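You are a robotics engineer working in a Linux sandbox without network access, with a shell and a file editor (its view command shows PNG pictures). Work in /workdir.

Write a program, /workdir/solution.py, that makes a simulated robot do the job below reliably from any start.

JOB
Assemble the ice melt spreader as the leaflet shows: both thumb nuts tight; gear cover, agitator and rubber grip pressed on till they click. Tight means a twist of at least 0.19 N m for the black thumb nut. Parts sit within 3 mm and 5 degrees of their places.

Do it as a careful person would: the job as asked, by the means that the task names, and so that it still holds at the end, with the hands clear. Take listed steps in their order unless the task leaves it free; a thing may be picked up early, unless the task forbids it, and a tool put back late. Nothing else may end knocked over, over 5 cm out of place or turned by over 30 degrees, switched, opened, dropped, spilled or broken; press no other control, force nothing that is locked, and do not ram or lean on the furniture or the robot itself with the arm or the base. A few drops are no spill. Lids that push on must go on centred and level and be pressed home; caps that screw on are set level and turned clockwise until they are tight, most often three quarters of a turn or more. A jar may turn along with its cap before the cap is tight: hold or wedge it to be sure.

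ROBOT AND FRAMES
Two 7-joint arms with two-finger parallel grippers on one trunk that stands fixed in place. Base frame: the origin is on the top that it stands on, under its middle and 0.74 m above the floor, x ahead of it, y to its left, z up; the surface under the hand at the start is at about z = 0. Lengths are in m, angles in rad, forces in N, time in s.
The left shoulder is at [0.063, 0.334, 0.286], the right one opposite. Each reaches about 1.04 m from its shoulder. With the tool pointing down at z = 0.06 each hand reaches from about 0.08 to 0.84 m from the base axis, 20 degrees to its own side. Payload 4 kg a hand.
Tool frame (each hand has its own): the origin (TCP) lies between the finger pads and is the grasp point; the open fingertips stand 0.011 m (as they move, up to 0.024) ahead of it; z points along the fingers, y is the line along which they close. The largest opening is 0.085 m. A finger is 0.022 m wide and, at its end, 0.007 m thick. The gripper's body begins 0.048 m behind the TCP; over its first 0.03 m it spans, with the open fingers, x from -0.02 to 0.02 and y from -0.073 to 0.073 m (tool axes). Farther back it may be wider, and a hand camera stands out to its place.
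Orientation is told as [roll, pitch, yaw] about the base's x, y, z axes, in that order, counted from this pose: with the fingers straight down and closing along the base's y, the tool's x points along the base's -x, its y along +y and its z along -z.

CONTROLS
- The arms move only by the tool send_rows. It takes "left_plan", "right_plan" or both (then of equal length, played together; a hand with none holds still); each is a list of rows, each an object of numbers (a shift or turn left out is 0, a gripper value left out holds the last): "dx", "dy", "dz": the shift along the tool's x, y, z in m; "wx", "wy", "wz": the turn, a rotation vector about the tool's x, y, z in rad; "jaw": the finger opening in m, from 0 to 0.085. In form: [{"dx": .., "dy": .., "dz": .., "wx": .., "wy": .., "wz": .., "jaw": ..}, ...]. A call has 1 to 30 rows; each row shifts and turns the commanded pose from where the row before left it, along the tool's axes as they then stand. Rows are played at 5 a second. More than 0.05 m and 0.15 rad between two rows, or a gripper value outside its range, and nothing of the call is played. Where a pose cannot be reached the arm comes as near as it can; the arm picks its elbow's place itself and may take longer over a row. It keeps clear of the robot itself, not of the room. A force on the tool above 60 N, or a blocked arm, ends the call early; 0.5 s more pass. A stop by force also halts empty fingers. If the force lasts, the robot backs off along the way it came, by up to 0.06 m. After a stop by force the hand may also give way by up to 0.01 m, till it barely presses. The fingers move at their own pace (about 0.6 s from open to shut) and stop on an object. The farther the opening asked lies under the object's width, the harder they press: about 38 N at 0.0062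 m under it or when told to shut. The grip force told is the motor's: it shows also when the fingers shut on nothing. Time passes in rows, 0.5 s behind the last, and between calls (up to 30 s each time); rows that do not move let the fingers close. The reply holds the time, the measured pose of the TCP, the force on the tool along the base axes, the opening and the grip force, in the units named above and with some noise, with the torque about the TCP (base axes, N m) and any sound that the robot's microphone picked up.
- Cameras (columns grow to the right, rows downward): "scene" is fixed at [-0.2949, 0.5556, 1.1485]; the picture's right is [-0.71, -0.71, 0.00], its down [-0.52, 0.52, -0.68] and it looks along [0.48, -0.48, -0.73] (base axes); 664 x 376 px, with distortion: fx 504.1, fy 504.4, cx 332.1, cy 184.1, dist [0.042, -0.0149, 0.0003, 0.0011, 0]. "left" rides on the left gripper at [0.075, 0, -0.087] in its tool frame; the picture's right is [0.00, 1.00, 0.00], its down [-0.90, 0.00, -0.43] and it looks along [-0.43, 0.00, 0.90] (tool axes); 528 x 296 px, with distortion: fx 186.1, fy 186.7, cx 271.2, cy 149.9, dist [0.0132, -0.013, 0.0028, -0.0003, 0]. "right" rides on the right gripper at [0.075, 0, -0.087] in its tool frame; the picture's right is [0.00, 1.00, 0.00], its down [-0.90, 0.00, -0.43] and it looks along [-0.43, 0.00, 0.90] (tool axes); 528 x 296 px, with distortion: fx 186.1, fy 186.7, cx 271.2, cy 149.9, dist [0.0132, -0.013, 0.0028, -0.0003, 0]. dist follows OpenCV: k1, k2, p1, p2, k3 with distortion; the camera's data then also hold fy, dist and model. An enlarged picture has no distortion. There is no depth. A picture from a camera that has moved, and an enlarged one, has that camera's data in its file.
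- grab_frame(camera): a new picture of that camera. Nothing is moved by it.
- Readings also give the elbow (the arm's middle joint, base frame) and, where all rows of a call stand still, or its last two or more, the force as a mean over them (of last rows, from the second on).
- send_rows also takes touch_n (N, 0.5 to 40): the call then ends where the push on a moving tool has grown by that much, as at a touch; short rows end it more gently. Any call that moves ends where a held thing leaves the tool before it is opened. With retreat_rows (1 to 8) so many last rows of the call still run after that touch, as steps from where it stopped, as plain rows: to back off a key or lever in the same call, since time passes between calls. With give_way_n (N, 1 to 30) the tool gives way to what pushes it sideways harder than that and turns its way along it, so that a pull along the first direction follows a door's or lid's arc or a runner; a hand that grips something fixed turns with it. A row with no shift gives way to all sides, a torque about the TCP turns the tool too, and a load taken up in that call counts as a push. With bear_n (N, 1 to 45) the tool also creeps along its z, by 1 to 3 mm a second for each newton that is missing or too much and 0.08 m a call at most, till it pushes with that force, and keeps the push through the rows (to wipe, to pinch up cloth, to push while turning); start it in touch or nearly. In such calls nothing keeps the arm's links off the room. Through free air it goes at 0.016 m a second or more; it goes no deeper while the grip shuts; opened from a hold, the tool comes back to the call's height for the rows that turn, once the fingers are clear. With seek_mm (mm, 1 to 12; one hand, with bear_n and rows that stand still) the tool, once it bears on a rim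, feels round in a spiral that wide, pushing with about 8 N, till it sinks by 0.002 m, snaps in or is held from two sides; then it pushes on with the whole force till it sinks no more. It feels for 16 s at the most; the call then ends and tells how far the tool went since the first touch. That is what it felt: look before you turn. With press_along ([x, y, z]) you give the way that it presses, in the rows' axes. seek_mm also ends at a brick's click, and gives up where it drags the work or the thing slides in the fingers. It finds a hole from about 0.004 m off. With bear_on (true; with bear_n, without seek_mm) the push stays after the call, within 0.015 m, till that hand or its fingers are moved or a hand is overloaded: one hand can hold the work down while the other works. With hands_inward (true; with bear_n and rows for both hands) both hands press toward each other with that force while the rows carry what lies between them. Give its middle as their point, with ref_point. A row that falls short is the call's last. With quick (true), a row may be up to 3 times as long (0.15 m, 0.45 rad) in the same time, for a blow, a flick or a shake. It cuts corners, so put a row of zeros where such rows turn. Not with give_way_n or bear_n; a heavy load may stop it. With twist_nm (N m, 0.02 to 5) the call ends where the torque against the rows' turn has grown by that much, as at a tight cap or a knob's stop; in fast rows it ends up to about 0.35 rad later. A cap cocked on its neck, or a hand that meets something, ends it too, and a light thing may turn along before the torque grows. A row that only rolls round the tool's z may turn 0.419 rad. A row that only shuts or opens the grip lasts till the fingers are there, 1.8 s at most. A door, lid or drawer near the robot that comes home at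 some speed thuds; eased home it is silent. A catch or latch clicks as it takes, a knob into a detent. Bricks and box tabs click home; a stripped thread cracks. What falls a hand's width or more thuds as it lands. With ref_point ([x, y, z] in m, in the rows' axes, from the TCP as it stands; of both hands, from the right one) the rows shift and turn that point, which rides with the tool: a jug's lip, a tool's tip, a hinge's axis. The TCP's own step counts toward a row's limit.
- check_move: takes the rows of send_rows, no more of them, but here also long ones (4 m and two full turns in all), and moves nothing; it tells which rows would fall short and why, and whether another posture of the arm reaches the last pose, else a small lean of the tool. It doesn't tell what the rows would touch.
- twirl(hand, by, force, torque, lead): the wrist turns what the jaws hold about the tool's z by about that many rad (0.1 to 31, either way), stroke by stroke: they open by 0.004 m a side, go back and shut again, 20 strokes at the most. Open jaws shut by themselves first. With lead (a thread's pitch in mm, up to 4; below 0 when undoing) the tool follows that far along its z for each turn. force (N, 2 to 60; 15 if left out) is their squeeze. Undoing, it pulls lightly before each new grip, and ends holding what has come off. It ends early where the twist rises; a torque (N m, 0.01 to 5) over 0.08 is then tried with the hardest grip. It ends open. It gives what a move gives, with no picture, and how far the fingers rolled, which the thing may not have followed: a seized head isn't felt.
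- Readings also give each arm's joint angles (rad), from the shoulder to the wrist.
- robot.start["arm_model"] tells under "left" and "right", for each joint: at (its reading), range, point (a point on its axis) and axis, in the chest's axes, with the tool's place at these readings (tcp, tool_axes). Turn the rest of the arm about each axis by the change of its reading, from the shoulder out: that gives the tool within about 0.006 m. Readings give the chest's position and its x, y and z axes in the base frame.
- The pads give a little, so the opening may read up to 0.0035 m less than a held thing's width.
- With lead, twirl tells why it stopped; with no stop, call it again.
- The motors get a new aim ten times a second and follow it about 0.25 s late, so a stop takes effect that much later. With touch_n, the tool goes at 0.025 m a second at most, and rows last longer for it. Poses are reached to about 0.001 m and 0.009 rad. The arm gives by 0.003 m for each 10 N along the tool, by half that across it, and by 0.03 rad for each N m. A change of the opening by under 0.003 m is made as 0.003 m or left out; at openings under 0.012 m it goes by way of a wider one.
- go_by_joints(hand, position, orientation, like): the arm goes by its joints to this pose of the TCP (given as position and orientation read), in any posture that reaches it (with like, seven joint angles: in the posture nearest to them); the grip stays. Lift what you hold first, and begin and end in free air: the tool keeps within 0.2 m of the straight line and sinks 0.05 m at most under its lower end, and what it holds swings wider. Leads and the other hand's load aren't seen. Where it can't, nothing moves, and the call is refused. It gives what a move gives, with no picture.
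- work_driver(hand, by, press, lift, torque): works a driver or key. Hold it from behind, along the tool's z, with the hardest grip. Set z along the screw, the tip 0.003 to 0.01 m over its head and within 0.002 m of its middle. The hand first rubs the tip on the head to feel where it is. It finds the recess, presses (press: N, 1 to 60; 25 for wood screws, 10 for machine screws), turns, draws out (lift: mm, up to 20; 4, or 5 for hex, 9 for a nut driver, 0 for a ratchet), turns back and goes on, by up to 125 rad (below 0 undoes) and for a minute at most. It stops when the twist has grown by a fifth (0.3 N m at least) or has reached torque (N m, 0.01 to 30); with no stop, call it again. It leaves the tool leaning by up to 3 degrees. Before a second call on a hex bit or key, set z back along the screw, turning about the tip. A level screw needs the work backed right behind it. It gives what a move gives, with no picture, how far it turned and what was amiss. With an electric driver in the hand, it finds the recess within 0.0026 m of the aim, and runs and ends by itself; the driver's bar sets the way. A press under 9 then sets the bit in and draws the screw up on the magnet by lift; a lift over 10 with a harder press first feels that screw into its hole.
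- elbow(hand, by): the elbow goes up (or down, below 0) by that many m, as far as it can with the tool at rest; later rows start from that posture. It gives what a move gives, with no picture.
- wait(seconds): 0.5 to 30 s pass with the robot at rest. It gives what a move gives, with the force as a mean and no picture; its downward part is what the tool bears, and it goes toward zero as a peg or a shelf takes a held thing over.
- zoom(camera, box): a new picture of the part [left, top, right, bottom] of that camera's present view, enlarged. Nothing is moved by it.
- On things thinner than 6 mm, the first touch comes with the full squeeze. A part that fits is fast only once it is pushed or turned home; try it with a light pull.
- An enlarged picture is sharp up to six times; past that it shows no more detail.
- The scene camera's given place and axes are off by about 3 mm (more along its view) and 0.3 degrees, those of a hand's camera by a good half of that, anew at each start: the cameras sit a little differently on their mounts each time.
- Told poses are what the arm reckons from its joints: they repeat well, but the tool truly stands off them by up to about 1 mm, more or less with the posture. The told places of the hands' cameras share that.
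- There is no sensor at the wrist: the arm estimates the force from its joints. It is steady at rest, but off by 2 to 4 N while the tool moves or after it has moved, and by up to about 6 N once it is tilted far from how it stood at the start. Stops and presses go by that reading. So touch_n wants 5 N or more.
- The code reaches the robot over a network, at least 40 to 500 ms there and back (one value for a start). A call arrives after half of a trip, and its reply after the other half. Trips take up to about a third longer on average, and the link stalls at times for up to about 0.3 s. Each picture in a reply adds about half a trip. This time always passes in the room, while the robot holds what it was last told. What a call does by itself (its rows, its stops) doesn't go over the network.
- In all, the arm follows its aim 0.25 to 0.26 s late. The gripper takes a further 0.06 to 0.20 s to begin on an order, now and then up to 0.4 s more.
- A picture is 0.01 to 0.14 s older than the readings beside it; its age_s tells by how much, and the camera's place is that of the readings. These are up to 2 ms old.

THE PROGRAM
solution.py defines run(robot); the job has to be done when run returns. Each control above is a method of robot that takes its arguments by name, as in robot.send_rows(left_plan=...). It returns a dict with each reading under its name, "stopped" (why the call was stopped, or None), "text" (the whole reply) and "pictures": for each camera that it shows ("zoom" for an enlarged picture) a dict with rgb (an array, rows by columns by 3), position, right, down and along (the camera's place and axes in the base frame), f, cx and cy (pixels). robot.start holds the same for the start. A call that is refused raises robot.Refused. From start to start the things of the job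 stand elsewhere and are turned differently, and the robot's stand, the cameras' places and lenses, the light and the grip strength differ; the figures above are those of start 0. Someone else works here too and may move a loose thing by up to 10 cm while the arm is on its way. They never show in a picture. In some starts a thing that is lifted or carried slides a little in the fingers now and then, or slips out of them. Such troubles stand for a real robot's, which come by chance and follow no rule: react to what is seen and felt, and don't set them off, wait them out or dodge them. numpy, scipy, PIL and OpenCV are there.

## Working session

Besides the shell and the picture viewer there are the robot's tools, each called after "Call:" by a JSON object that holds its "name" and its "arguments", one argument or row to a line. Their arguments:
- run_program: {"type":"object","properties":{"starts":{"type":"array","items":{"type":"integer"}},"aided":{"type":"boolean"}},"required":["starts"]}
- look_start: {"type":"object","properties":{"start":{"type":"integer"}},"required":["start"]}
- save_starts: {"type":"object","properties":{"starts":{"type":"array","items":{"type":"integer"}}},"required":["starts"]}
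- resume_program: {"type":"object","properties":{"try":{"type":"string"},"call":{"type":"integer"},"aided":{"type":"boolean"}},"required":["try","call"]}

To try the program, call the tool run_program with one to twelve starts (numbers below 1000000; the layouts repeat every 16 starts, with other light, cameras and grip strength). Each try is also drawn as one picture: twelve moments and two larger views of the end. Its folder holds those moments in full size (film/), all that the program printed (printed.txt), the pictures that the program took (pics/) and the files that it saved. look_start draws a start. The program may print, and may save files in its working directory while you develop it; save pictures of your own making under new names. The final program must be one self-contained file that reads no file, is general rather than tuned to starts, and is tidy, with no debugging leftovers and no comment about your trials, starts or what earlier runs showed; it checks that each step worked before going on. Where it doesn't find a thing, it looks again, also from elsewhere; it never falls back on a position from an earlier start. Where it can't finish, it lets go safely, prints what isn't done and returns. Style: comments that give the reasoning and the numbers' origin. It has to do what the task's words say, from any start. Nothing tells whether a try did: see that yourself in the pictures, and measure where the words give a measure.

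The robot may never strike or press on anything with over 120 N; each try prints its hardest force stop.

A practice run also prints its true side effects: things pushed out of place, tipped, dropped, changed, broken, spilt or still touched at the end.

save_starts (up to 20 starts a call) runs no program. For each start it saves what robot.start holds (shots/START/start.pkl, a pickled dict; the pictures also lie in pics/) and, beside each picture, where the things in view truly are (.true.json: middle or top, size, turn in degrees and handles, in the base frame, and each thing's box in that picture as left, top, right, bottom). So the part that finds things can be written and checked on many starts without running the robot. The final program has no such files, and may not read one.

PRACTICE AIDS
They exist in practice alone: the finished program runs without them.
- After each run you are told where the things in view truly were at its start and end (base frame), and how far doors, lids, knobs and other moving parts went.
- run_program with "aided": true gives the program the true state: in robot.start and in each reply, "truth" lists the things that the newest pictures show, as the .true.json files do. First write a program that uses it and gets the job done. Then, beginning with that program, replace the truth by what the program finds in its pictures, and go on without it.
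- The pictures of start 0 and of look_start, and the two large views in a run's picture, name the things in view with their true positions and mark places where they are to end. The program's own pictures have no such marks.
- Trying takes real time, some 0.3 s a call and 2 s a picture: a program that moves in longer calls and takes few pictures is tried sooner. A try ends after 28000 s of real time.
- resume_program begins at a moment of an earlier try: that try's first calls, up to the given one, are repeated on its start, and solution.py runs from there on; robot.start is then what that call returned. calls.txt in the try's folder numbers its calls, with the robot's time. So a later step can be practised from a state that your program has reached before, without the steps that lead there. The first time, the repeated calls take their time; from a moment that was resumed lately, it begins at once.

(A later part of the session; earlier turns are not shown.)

Call:
{"name": "run_program", "arguments": {
  "starts": [407,408,409,410,411,412,413,414,415,416,417,418]
}}

```text
start 407: the program ran to its end; ended at 1814 s after 739 calls; force stops 0; side effects: none; picture: runs/102_start407/film.png
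truly, at the start (base frame, m): spreader body middle [0.368, -0.236, 0.061], turned 46.0 degrees; gear spindle middle [0.31, 0.03, 0.064], turned -46.0 degrees; gear crank middle [0.481, -0.384, 0.025], turned 32.0 degrees; spinner disc middle [0.071, 0.079, 0.011], turned 46.0 degrees; hopper deck middle [0.16, 0.234, 0.009], turned 84.0 degrees; flow disc middle [0.214, 0.003, 0.01], turned -92.0 degrees; hopper middle [0.701, -0.313, 0.04], turned -144.0 degrees; lump sieve middle [0.419, -0.518, 0.012], turned -164.0 degrees; gear cover middle [0.128, -0.053, 0.018], turned 142.0 degrees; black thumb nut middle [0.428, -0.305, 0.008], turned 22.0 degrees; black thumb nut middle [0.167, -0.287, 0.008], turned -32.0 degrees; agitator middle [0.347, -0.056, 0.009], turned 58.0 degrees; rubber grip middle [0.235, -0.207, 0.015], turned 100.0 degrees; spreader leaflet middle [0.507, 0.081, 0.133], turned -50.0 degrees; crank rest middle [0.535, -0.168, 0.027], turned -45.0 degrees; spindle holder middle [0.31, 0.03, 0.008], turned -46.0 degrees
truly, at the end (base frame, m): spreader body middle [0.37, -0.237, 0.061], turned 41.0 degrees; gear spindle middle [0.39, -0.219, 0.084], turned -79.0 degrees; gear crank middle [0.435, -0.181, 0.038], turned 41.0 degrees; spinner disc middle [0.39, -0.22, 0.097], turned 40.0 degrees; hopper deck middle [0.39, -0.219, 0.118], turned -139.0 degrees; flow disc middle [0.39, -0.219, 0.123], turned -139.0 degrees; hopper middle [0.39, -0.219, 0.154], turned 60.0 degrees; lump sieve middle [0.39, -0.22, 0.184], turned -109.0 degrees; gear cover middle [0.395, -0.215, 0.068], turned 41.0 degrees; black thumb nut middle [0.377, -0.284, 0.121], turned -9.0 degrees; black thumb nut middle [0.402, -0.155, 0.121], turned 3.0 degrees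; agitator middle [0.39, -0.219, 0.142], turned 41.0 degrees; rubber grip middle [0.311, -0.288, 0.073], turned -93.0 degrees; crank rest middle [0.535, -0.168, 0.027], turned -45.0 degrees; spreader leaflet middle [0.507, 0.081, 0.133], turned -50.0 degrees; spindle holder middle [0.31, 0.03, 0.008], turned -46.0 degrees
Mishap: the black thumb nut has slid in the fingers.
The spreader is assembled.

start 408: the program ran to its end; ended at 1427 s after 675 calls; force stops 0; side effects: none; picture: runs/102_start408/film.png
truly, at the start (base frame, m): spreader body middle [0.4, -0.126, 0.061], turned 60.0 degrees; gear spindle middle [0.259, 0.079, 0.064], turned -11.0 degrees; gear crank middle [0.652, -0.151, 0.038], turned -42.0 degrees; spinner disc middle [0.214, -0.038, 0.011], turned 120.0 degrees; hopper deck middle [0.228, 0.262, 0.009], turned -122.0 degrees; flow disc middle [0.189, -0.16, 0.01], turned -36.0 degrees; hopper middle [0.53, -0.308, 0.04], turned 169.0 degrees; lump sieve middle [0.237, -0.413, 0.012], turned 33.0 degrees; gear cover middle [0.211, -0.259, 0.018], turned -144.0 degrees; black thumb nut middle [0.169, 0.046, 0.008], turned 26.0 degrees; black thumb nut middle [0.347, 0.039, 0.008], turned -102.0 degrees; agitator middle [0.477, -0.429, 0.009], turned -39.0 degrees; rubber grip middle [0.793, -0.18, 0.015], turned -105.0 degrees; spreader leaflet middle [0.53, 0.138, 0.133], turned -45.0 degrees; spindle holder middle [0.259, 0.079, 0.008], turned -11.0 degrees; crank rest middle [0.642, -0.142, 0.027], turned -42.0 degrees
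truly, at the end (base frame, m): spreader body middle [0.399, -0.124, 0.061], turned 60.0 degrees; gear spindle middle [0.413, -0.102, 0.084], turned 60.0 degrees; gear crank middle [0.443, -0.05, 0.038], turned 60.0 degrees; spinner disc middle [0.413, -0.101, 0.097], turned 60.0 degrees; hopper deck middle [0.413, -0.101, 0.118], turned 60.0 degrees; flow disc middle [0.414, -0.101, 0.123], turned -119.0 degrees; hopper middle [0.413, -0.102, 0.154], turned -146.0 degrees; lump sieve middle [0.413, -0.102, 0.184], turned 59.0 degrees; gear cover middle [0.416, -0.096, 0.068], turned 60.0 degrees; black thumb nut middle [0.404, -0.037, 0.121], turned -41.0 degrees; black thumb nut middle [0.421, -0.167, 0.121], turned 89.0 degrees; agitator middle [0.414, -0.101, 0.142], turned -120.0 degrees; rubber grip middle [0.36, -0.192, 0.073], turned -64.0 degrees; spreader leaflet middle [0.53, 0.138, 0.133], turned -45.0 degrees; crank rest middle [0.642, -0.142, 0.027], turned -42.0 degrees; spindle holder middle [0.259, 0.078, 0.008], turned -11.0 degrees
The spreader is assembled.

start 409: the program ran to its end; ended at 1441 s after 686 calls; force stops 0; side effects: none; picture: runs/102_start409/film.png
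truly, at the start (base frame, m): spreader body middle [0.353, -0.068, 0.061], turned 4.0 degrees; gear spindle middle [0.465, 0.05, 0.064], turned -124.0 degrees; gear crank middle [0.324, -0.373, 0.025], turned -153.0 degrees; spinner disc middle [0.235, 0.106, 0.011], turned -106.0 degrees; hopper deck middle [0.535, 0.25, 0.009], turned -144.0 degrees; flow disc middle [0.369, 0.186, 0.01], turned 39.0 degrees; hopper middle [0.542, -0.5, 0.04], turned -125.0 degrees; lump sieve middle [0.192, -0.513, 0.012], turned -13.0 degrees; gear cover middle [0.177, -0.13, 0.018], turned 79.0 degrees; black thumb nut middle [0.527, -0.076, 0.008], turned 162.0 degrees; black thumb nut middle [0.485, -0.17, 0.008], turned 38.0 degrees; agitator middle [0.459, -0.241, 0.009], turned -176.0 degrees; rubber grip middle [0.284, -0.17, 0.015], turned 2.0 degrees; crank rest middle [0.51, -0.297, 0.027], turned -90.0 degrees; spindle holder middle [0.465, 0.05, 0.008], turned -124.0 degrees; spreader leaflet middle [0.674, -0.1, 0.133], turned -90.0 degrees
truly, at the end (base frame, m): spreader body middle [0.352, -0.066, 0.061], turned 2.0 degrees; gear spindle middle [0.378, -0.065, 0.084], turned -148.0 degrees; gear crank middle [0.438, -0.063, 0.038], turned 3.0 degrees; spinner disc middle [0.378, -0.065, 0.097], turned -88.0 degrees; hopper deck middle [0.379, -0.066, 0.118], turned 2.0 degrees; flow disc middle [0.379, -0.065, 0.123], turned -178.0 degrees; hopper middle [0.378, -0.065, 0.154], turned -122.0 degrees; lump sieve middle [0.378, -0.065, 0.184], turned 2.0 degrees; gear cover middle [0.385, -0.065, 0.068], turned 2.0 degrees; black thumb nut middle [0.428, -0.023, 0.121], turned -149.0 degrees; black thumb nut middle [0.328, -0.107, 0.121], turned 130.0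 degrees; agitator middle [0.378, -0.065, 0.142], turned -179.0 degrees; rubber grip middle [0.274, -0.069, 0.073], turned -177.0 degrees; spindle holder middle [0.465, 0.05, 0.008], turned -124.0 degrees; spreader leaflet middle [0.674, -0.1, 0.133], turned -90.0 degrees; crank rest middle [0.51, -0.297, 0.027], turned -90.0 degrees
Mishap: the flow disc is turned.
The spreader is assembled.

start 410: the program ran to its end; ended at 1574 s after 706 calls; force stops 0; side effects: none; picture: runs/102_start410/film.png
truly, at the start (base frame, m): spreader body middle [0.4, -0.168, 0.061], turned -109.0 degrees; gear spindle middle [0.503, 0.039, 0.064], turned -86.0 degrees; gear crank middle [0.199, -0.24, 0.025], turned 175.0 degrees; spinner disc middle [0.221, 0.18, 0.011], turned 71.0 degrees; hopper deck middle [0.406, 0.196, 0.009], turned 63.0 degrees; flow disc middle [0.229, -0.009, 0.01], turned 118.0 degrees; hopper middle [0.634, -0.573, 0.04], turned 59.0 degrees; lump sieve middle [0.36, -0.553, 0.012], turned 31.0 degrees; gear cover middle [0.402, 0.003, 0.018], turned 26.0 degrees; black thumb nut middle [0.374, -0.342, 0.008], turned -139.0 degrees; black thumb nut middle [0.181, -0.164, 0.008], turned 174.0 degrees; agitator middle [0.241, -0.37, 0.009], turned 122.0 degrees; rubber grip middle [0.475, -0.227, 0.015], turned 14.0 degrees; spreader leaflet middle [0.663, -0.104, 0.133], turned -90.0 degrees; spindle holder middle [0.503, 0.039, 0.008], turned -86.0 degrees; crank rest middle [0.51, -0.347, 0.027], turned -90.0 degrees
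truly, at the end (base frame, m): spreader body middle [0.396, -0.172, 0.061], turned -112.0 degrees; gear spindle middle [0.386, -0.196, 0.084], turned 68.0 degrees; gear crank middle [0.364, -0.251, 0.038], turned -112.0 degrees; spinner disc middle [0.387, -0.196, 0.097], turned -112.0 degrees; hopper deck middle [0.387, -0.197, 0.118], turned -112.0 degrees; flow disc middle [0.387, -0.196, 0.123], turned 68.0 degrees; hopper middle [0.387, -0.196, 0.154], turned -71.0 degrees; lump sieve middle [0.387, -0.196, 0.184], turned 98.0 degrees; gear cover middle [0.384, -0.202, 0.068], turned -112.0 degrees; black thumb nut middle [0.404, -0.259, 0.121], turned 137.0 degrees; agitator middle [0.387, -0.196, 0.142], turned 68.0 degrees; rubber grip middle [0.426, -0.099, 0.073], turned 112.0 degrees; crank rest middle [0.51, -0.347, 0.027], turned -90.0 degrees; spreader leaflet middle [0.663, -0.104, 0.133], turned -90.0 degrees; spindle holder middle [0.503, 0.039, 0.008], turned -86.0 degrees
The spreader is assembled.

start 411: the program ran to its end; ended at 1553 s after 685 calls; force stops 0; side effects: none; picture: runs/102_start411/film.png
truly, at the start (base frame, m): spreader body middle [0.44, 0.129, 0.061], turned 118.0 degrees; gear spindle middle [0.499, 0.389, 0.064], turned -72.0 degrees; gear crank middle [0.458, -0.052, 0.038], turned -69.0 degrees; spinner disc middle [0.206, 0.519, 0.011], turned 6.0 degrees; hopper deck middle [0.575, 0.587, 0.009], turned -111.0 degrees; flow disc middle [0.261, 0.406, 0.01], turned 63.0 degrees; hopper middle [0.461, -0.27, 0.04], turned -90.0 degrees; lump sieve middle [0.24, 0.022, 0.012], turned 89.0 degrees; gear cover middle [0.227, 0.278, 0.018], turned 73.0 degrees; black thumb nut middle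 [0.307, 0.169, 0.008], turned -27.0 degrees; black thumb nut middle [0.377, -0.017, 0.008], turned 126.0 degrees; agitator middle [0.33, -0.186, 0.009], turned -79.0 degrees; rubber grip middle [0.209, 0.161, 0.015], turned 164.0 degrees; crank rest middle [0.453, -0.04, 0.027], turned -69.0 degrees; spreader leaflet middle [0.667, 0.135, 0.133], turned -89.0 degrees; spindle holder middle [0.499, 0.389, 0.008], turned -72.0 degrees
truly, at the end (base frame, m): spreader body middle [0.441, 0.13, 0.061], turned 117.0 degrees; gear crank middle [0.402, 0.207, 0.038], turned 117.0 degrees; spinner disc middle [0.429, 0.153, 0.097], turned -153.0 degrees; hopper deck middle [0.43, 0.153, 0.118], turned -63.0 degrees; flow disc middle [0.43, 0.153, 0.123], turned 118.0 degrees; hopper middle [0.429, 0.153, 0.154], turned 132.0 degrees; lump sieve middle [0.429, 0.153, 0.184], turned 26.0 degrees; gear cover middle [0.426, 0.159, 0.068], turned 117.0 degrees; black thumb nut middle [0.488, 0.124, 0.121], turned -145.0 degrees; black thumb nut middle [0.37, 0.181, 0.121], turned 71.0 degrees; agitator middle [0.429, 0.153, 0.142], turned 117.0 degrees; rubber grip middle [0.476, 0.06, 0.073], turned -77.0 degrees; spreader leaflet middle [0.667, 0.135, 0.133], turned -89.0 degrees; crank rest middle [0.453, -0.04, 0.027], turned -69.0 degrees; spindle holder middle [0.499, 0.389, 0.008], turned -72.0 degrees
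Mishap: the spreader body is not where it was.
The spreader is assembled.

start 412: the program ran to its end; ended at 1572 s after 768 calls; force stops 0; side effects: none; picture: runs/102_start412/film.png
truly, at the start (base frame, m): spreader body middle [0.262, -0.124, 0.061], turned 66.0 degrees; gear spindle middle [0.166, 0.037, 0.064], turned -53.0 degrees; gear crank middle [0.296, -0.457, 0.025], turned -139.0 degrees; spinner disc middle [0.061, 0.172, 0.011], turned 125.0 degrees; hopper deck middle [0.237, 0.298, 0.009], turned -156.0 degrees; flow disc middle [0.407, -0.193, 0.01], turned -153.0 degrees; hopper middle [0.695, -0.384, 0.04], turned -156.0 degrees; lump sieve middle [0.525, -0.469, 0.012], turned -64.0 degrees; gear cover middle [0.098, -0.09, 0.018], turned 134.0 degrees; black thumb nut middle [0.404, -0.039, 0.008], turned 116.0 degrees; agitator middle [0.284, -0.282, 0.009], turned -91.0 degrees; rubber grip middle [0.461, -0.349, 0.015], turned -118.0 degrees; spreader leaflet middle [0.523, 0.06, 0.133], turned -44.0 degrees; crank rest middle [0.535, -0.168, 0.027], turned -45.0 degrees
truly, at the end (base frame, m): spreader body middle [0.262, -0.122, 0.061], turned 64.0 degrees; gear spindle middle [0.274, -0.098, 0.084], turned 123.0 degrees; gear crank middle [0.3, -0.045, 0.038], turned 64.0 degrees; spinner disc middle [0.274, -0.099, 0.097], turned -117.0 degrees; hopper deck middle [0.274, -0.099, 0.118], turned 64.0 degrees; flow disc middle [0.274, -0.099, 0.123], turned -118.0 degrees; hopper middle [0.274, -0.098, 0.154], turned 83.0 degrees; lump sieve middle [0.273, -0.098, 0.184], turned 4.0 degrees; gear cover middle [0.277, -0.092, 0.068], turned 64.0 degrees; black thumb nut middle [0.26, -0.034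, 0.121], turned -8.0 degrees; black thumb nut middle [0.287, -0.163, 0.121], turned 123.0 degrees; agitator middle [0.274, -0.098, 0.142], turned -117.0 degrees; rubber grip middle [0.228, -0.192, 0.073], turned -59.0 degrees; spindle holder middle [0.165, 0.037, 0.008], turned -53.0 degrees; spreader leaflet middle [0.523, 0.06, 0.133], turned -44.0 degrees; crank rest middle [0.535, -0.168, 0.027], turned -45.0 degrees
Mishap: the left arm finds no free way.
Mishap: the left arm finds no free way.
The spreader is assembled.

start 413: the program ran to its end; ended at 1397 s after 698 calls; force stops 0; side effects: none; picture: runs/102_start413/film.png
truly, at the start (base frame, m): spreader body middle [0.265, -0.3, 0.061], turned 3.0 degrees; gear spindle middle [0.543, -0.023, 0.064], turned -121.0 degrees; gear crank middle [0.189, -0.394, 0.025], turned 179.0 degrees; spinner disc middle [0.254, 0.085, 0.011], turned 139.0 degrees; hopper deck middle [0.409, 0.108, 0.009], turned 175.0 degrees; flow disc middle [0.371, -0.019, 0.01], turned -125.0 degrees; hopper middle [0.576, -0.663, 0.04], turned -145.0 degrees; lump sieve middle [0.28, -0.572, 0.012], turned -119.0 degrees; gear cover middle [0.35, -0.119, 0.018], turned 40.0 degrees; black thumb nut middle [0.21, -0.035, 0.008], turned -33.0 degrees; black thumb nut middle [0.444, -0.147, 0.008], turned 119.0 degrees; agitator middle [0.492, -0.208, 0.009], turned 102.0 degrees; rubber grip middle [0.423, -0.482, 0.015], turned -84.0 degrees; crank rest middle [0.51, -0.447, 0.027], turned -90.0 degrees; spindle holder middle [0.543, -0.023, 0.008], turned -121.0 degrees; spreader leaflet middle [0.671, -0.313, 0.133], turned -86.0 degrees
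truly, at the end (base frame, m): spreader body middle [0.269, -0.293, 0.061], turned 2.0 degrees; gear spindle middle [0.295, -0.293, 0.084], turned -150.0 degrees; gear crank middle [0.354, -0.291, 0.038], turned 1.0 degrees; spinner disc middle [0.295, -0.293, 0.097], turned -176.0 degrees; hopper deck middle [0.295, -0.292, 0.118], turned 2.0 degrees; flow disc middle [0.295, -0.293, 0.123], turned -179.0 degrees; hopper middle [0.295, -0.293, 0.154], turned 69.0 degrees; lump sieve middle [0.295, -0.292, 0.184], turned -58.0 degrees; gear cover middle [0.302, -0.292, 0.068], turned 2.0 degrees; black thumb nut middle [0.346, -0.251, 0.121], turned -158.0 degrees; black thumb nut middle [0.244, -0.334, 0.121], turned 92.0 degrees; agitator middle [0.295, -0.293, 0.142], turned -179.0 degrees; rubber grip middle [0.191, -0.295, 0.073], turned 103.0 degrees; crank rest middle [0.51, -0.447, 0.027], turned -90.0 degrees; spreader leaflet middle [0.671, -0.313, 0.133], turned -86.0 degrees; spindle holder middle [0.543, -0.023, 0.008], turned -121.0 degrees
The spreader is assembled.

start 414: the program ran to its end; ended at 1493 s after 702 calls; force stops 0; side effects: none; picture: runs/102_start414/film.png
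truly, at the start (base frame, m): spreader body middle [0.299, -0.155, 0.061], turned -34.0 degrees; gear spindle middle [0.307, 0.055, 0.064], turned -69.0 degrees; gear crank middle [0.382, -0.559, 0.025], turned -141.0 degrees; spinner disc middle [0.166, -0.048, 0.011], turned -131.0 degrees; hopper deck middle [0.096, 0.133, 0.009], turned -179.0 degrees; flow disc middle [0.509, -0.168, 0.01], turned 179.0 degrees; hopper middle [0.726, -0.342, 0.04], turned -35.0 degrees; lump sieve middle [0.537, -0.507, 0.012], turned -112.0 degrees; gear cover middle [0.08, -0.132, 0.018], turned 59.0 degrees; black thumb nut middle [0.286, -0.338, 0.008], turned -28.0 degrees; black thumb nut middle [0.321, -0.419, 0.008], turned -126.0 degrees; agitator middle [0.443, -0.13, 0.009], turned 110.0 degrees; rubber grip middle [0.385, -0.393, 0.015], turned -53.0 degrees; spreader leaflet middle [0.555, 0.029, 0.133], turned -45.0 degrees; spindle holder middle [0.307, 0.055, 0.008], turned -69.0 degrees; crank rest middle [0.606, -0.238, 0.027], turned -45.0 degrees
truly, at the end (base frame, m): spreader body middle [0.302, -0.154, 0.061], turned -34.0 degrees; gear spindle middle [0.324, -0.168, 0.084], turned 86.0 degrees; gear crank middle [0.373, -0.202, 0.038], turned -34.0 degrees; spinner disc middle [0.324, -0.169, 0.097], turned 146.0 degrees; hopper deck middle [0.324, -0.168, 0.118], turned 146.0 degrees; flow disc middle [0.324, -0.169, 0.123], turned 144.0 degrees; hopper middle [0.325, -0.168, 0.154], turned 174.0 degrees; lump sieve middle [0.325, -0.168, 0.184], turned -64.0 degrees; gear cover middle [0.33, -0.172, 0.068], turned -34.0 degrees; black thumb nut middle [0.389, -0.164, 0.121], turned 53.0 degrees; black thumb nut middle [0.258, -0.172, 0.121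], turned 78.0 degrees; agitator middle [0.324, -0.168, 0.142], turned 146.0 degrees; rubber grip middle [0.238, -0.11, 0.073], turned 101.0 degrees; spindle holder middle [0.307, 0.055, 0.008], turned -69.0 degrees; spreader leaflet middle [0.555, 0.029, 0.133], turned -45.0 degrees; crank rest middle [0.606, -0.238, 0.027], turned -45.0 degrees
Mishap: the lump sieve is not where it was.
The spreader is assembled.

start 415: the program ran to its end; ended at 2057 s after 940 calls; force stops 0; side effects: none; picture: runs/102_start415/film.png
truly, at the start (base frame, m): spreader body middle [0.169, 0.162, 0.061], turned 121.0 degrees; gear spindle middle [0.404, 0.359, 0.064], turned -91.0 degrees; gear crank middle [0.274, -0.107, 0.025], turned 106.0 degrees; spinner disc middle [0.202, 0.586, 0.011], turned 117.0 degrees; hopper deck middle [0.471, 0.49, 0.009], turned -84.0 degrees; flow disc middle [0.368, 0.214, 0.01], turned -112.0 degrees; hopper middle [0.343, -0.313, 0.04], turned -72.0 degrees; lump sieve middle [0.062, -0.153, 0.012], turned -90.0 degrees; gear cover middle [0.177, 0.338, 0.018], turned 88.0 degrees; black thumb nut middle [0.224, 0.008, 0.008], turned -38.0 degrees; black thumb nut middle [0.204, 0.443, 0.008], turned 111.0 degrees; agitator middle [0.301, 0.109, 0.009], turned 124.0 degrees; rubber grip middle [0.31, -0.013, 0.015], turned 0.0 degrees; spindle holder middle [0.404, 0.359, 0.008], turned -91.0 degrees; spreader leaflet middle [0.572, 0.15, 0.133], turned -92.0 degrees; crank rest middle [0.41, -0.047, 0.027], turned -90.0 degrees
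truly, at the end (base frame, m): spreader body middle [0.172, 0.161, 0.061], turned 166.0 degrees; gear crank middle [0.089, 0.181, 0.038], turned 167.0 degrees; spinner disc middle [0.147, 0.167, 0.097], turned -12.0 degrees; hopper deck middle [0.148, 0.167, 0.118], turned 166.0 degrees; flow disc middle [0.147, 0.167, 0.123], turned 165.0 degrees; hopper middle [0.147, 0.167, 0.154], turned -149.0 degrees; lump sieve middle [0.147, 0.167, 0.184], turned -43.0 degrees; gear cover middle [0.14, 0.168, 0.068], turned 167.0 degrees; black thumb nut middle [0.207, 0.193, 0.121], turned -51.0 degrees; black thumb nut middle [0.087, 0.14, 0.121], turned -168.0 degrees; agitator middle [0.147, 0.167, 0.142], turned -14.0 degrees; rubber grip middle [0.248, 0.142, 0.073], turned 1.0 degrees; spindle holder middle [0.404, 0.36, 0.008], turned -91.0 degrees; crank rest middle [0.41, -0.047, 0.027], turned -90.0 degrees
Mishap: the gear cover has slipped out.
Mishap: the black thumb nut has slipped out.
Mishap: the hopper has slipped out.
Mishap: the lump sieve is turned.
The spreader is assembled.

start 416: the program ran to its end; ended at 1574 s after 741 calls; force stops 0; side effects: none; picture: runs/102_start416/film.png
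truly, at the start (base frame, m): spreader body middle [0.309, -0.196, 0.061], turned -92.0 degrees; gear spindle middle [0.467, -0.07, 0.064], turned -58.0 degrees; gear crank middle [0.263, -0.377, 0.025], turned 137.0 degrees; spinner disc middle [0.167, 0.142, 0.011], turned 95.0 degrees; hopper deck middle [0.501, 0.118, 0.009], turned 27.0 degrees; flow disc middle [0.347, -0.012, 0.01], turned 160.0 degrees; hopper middle [0.523, -0.592, 0.04], turned 112.0 degrees; lump sieve middle [0.305, -0.511, 0.012], turned -122.0 degrees; gear cover middle [0.242, 0.029, 0.018], turned 12.0 degrees; black thumb nut middle [0.502, -0.167, 0.008], turned 109.0 degrees; black thumb nut middle [0.139, -0.34, 0.008], turned -110.0 degrees; agitator middle [0.432, -0.142, 0.009], turned -160.0 degrees; rubber grip middle [0.216, -0.149, 0.015], turned -89.0 degrees; crank rest middle [0.46, -0.397, 0.027], turned -90.0 degrees; spindle holder middle [0.467, -0.07, 0.008], turned -58.0 degrees; spreader leaflet middle [0.633, -0.212, 0.133], turned -90.0 degrees
truly, at the end (base frame, m): spreader body middle [0.309, -0.197, 0.061], turned -93.0 degrees; gear spindle middle [0.308, -0.223, 0.084], turned -92.0 degrees; gear crank middle [0.304, -0.283, 0.038], turned -93.0 degrees; spinner disc middle [0.308, -0.224, 0.097], turned -4.0 degrees; hopper deck middle [0.308, -0.224, 0.118], turned 87.0 degrees; flow disc middle [0.308, -0.224, 0.123], turned -93.0 degrees; hopper middle [0.308, -0.223, 0.154], turned 17.0 degrees; lump sieve middle [0.308, -0.223, 0.184], turned -63.0 degrees; gear cover middle [0.307, -0.23, 0.068], turned -93.0 degrees; black thumb nut middle [0.27, -0.169, 0.121], turned -153.0 degrees; black thumb nut middle [0.345, -0.277, 0.121], turned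 -134.0 degrees; agitator middle [0.308, -0.223, 0.142], turned -93.0 degrees; rubber grip middle [0.313, -0.119, 0.073], turned 28.0 degrees; spindle holder middle [0.467, -0.07, 0.008], turned -58.0 degrees; crank rest middle [0.46, -0.397, 0.027], turned -90.0 degrees; spreader leaflet middle [0.633, -0.212, 0.133], turned -90.0 degrees
The spreader is assembled.

start 417: the program ran to its end; ended at 1527 s after 761 calls; force stops 0; side effects: none; picture: runs/102_start417/film.png
truly, at the start (base frame, m): spreader body middle [0.43, -0.114, 0.061], turned 8.0 degrees; gear spindle middle [0.377, 0.18, 0.064], turned -91.0 degrees; gear crank middle [0.511, -0.264, 0.038], turned -86.0 degrees; spinner disc middle [0.336, 0.417, 0.011], turned -147.0 degrees; hopper deck middle [0.522, 0.261, 0.009], turned -8.0 degrees; flow disc middle [0.397, 0.038, 0.01], turned -37.0 degrees; hopper middle [0.571, -0.444, 0.04], turned -81.0 degrees; lump sieve middle [0.304, -0.509, 0.012], turned -154.0 degrees; gear cover middle [0.163, -0.013, 0.018], turned -54.0 degrees; black thumb nut middle [0.306, -0.009, 0.008], turned -158.0 degrees; black thumb nut middle [0.142, 0.163, 0.008], turned -104.0 degrees; agitator middle [0.222, -0.186, 0.009], turned 98.0 degrees; rubber grip middle [0.383, -0.334, 0.015], turned 41.0 degrees; spindle holder middle [0.377, 0.18, 0.008], turned -91.0 degrees; spreader leaflet middle [0.666, -0.036, 0.133], turned -91.0 degrees; crank rest middle [0.51, -0.251, 0.027], turned -86.0 degrees
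truly, at the end (base frame, m): spreader body middle [0.429, -0.11, 0.061], turned 3.0 degrees; gear spindle middle [0.455, -0.109, 0.084], turned 3.0 degrees; gear crank middle [0.515, -0.105, 0.038], turned 3.0 degrees; spinner disc middle [0.456, -0.109, 0.097], turned 4.0 degrees; hopper deck middle [0.456, -0.109, 0.118], turned -177.0 degrees; flow disc middle [0.456, -0.109, 0.123], turned 3.0 degrees; hopper middle [0.456, -0.109, 0.154], turned -68.0 degrees; lump sieve middle [0.456, -0.108, 0.184], turned 153.0 degrees; gear cover middle [0.462, -0.108, 0.068], turned 3.0 degrees; black thumb nut middle [0.405, -0.152, 0.121], turned 140.0 degrees; black thumb nut middle [0.505, -0.066, 0.121], turned 66.0 degrees; agitator middle [0.455, -0.109, 0.142], turned -177.0 degrees; rubber grip middle [0.351, -0.115, 0.073], turned -178.0 degrees; spreader leaflet middle [0.666, -0.036, 0.133], turned -91.0 degrees; crank rest middle [0.51, -0.251, 0.027], turned -86.0 degrees; spindle holder middle [0.377, 0.18, 0.008], turned -91.0 degrees
Mishap: the spinner disc is turned.
Mishap: the lump sieve is turned.
The spreader is assembled.

start 418: the program ran to its end; ended at 1480 s after 656 calls; force stops 0; side effects: none; picture: runs/102_start418/film.png
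truly, at the start (base frame, m): spreader body middle [0.373, -0.178, 0.061], turned 136.0 degrees; gear spindle middle [0.338, 0.029, 0.064], turned -47.0 degrees; gear crank middle [0.445, -0.347, 0.025], turned 31.0 degrees; spinner disc middle [0.071, 0.172, 0.011], turned -86.0 degrees; hopper deck middle [0.218, 0.238, 0.009], turned 158.0 degrees; flow disc middle [0.075, -0.097, 0.01], turned -39.0 degrees; hopper middle [0.688, -0.429, 0.04], turned 83.0 degrees; lump sieve middle [0.49, -0.629, 0.012], turned 161.0 degrees; gear cover middle [0.217, -0.021, 0.018], turned 88.0 degrees; black thumb nut middle [0.099, -0.189, 0.008], turned 57.0 degrees; black thumb nut middle [0.142, -0.063, 0.008], turned 25.0 degrees; agitator middle [0.369, -0.409, 0.009], turned -137.0 degrees; rubber grip middle [0.219, -0.361, 0.015], turned 9.0 degrees; spreader leaflet middle [0.526, 0.064, 0.133], turned -47.0 degrees; spindle holder middle [0.338, 0.029, 0.008], turned -47.0 degrees; crank rest middle [0.606, -0.238, 0.027], turned -45.0 degrees
truly, at the end (base frame, m): spreader body middle [0.372, -0.177, 0.061], turned 135.0 degrees; gear crank middle [0.311, -0.116, 0.038], turned 135.0 degrees; spinner disc middle [0.354, -0.158, 0.097], turned 45.0 degrees; hopper deck middle [0.354, -0.159, 0.118], turned -46.0 degrees; flow disc middle [0.353, -0.158, 0.123], turned -47.0 degrees; hopper middle [0.354, -0.158, 0.154], turned -55.0 degrees; lump sieve middle [0.354, -0.159, 0.184], turned 45.0 degrees; gear cover middle [0.349, -0.153, 0.068], turned 135.0 degrees; black thumb nut middle [0.288, -0.15, 0.121], turned -28.0 degrees; black thumb nut middle [0.418, -0.167, 0.121], turned -36.0 degrees; agitator middle [0.353, -0.158, 0.142], turned -47.0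 degrees; rubber grip middle [0.427, -0.232, 0.073], turned -78.0 degrees; spindle holder middle [0.337, 0.03, 0.008], turned -47.0 degrees; spreader leaflet middle [0.526, 0.064, 0.133], turned -47.0 degrees; crank rest middle [0.606, -0.238, 0.027], turned -45.0 degrees
Mishap: the gear cover is not where it was.
The spreader is assembled.
```

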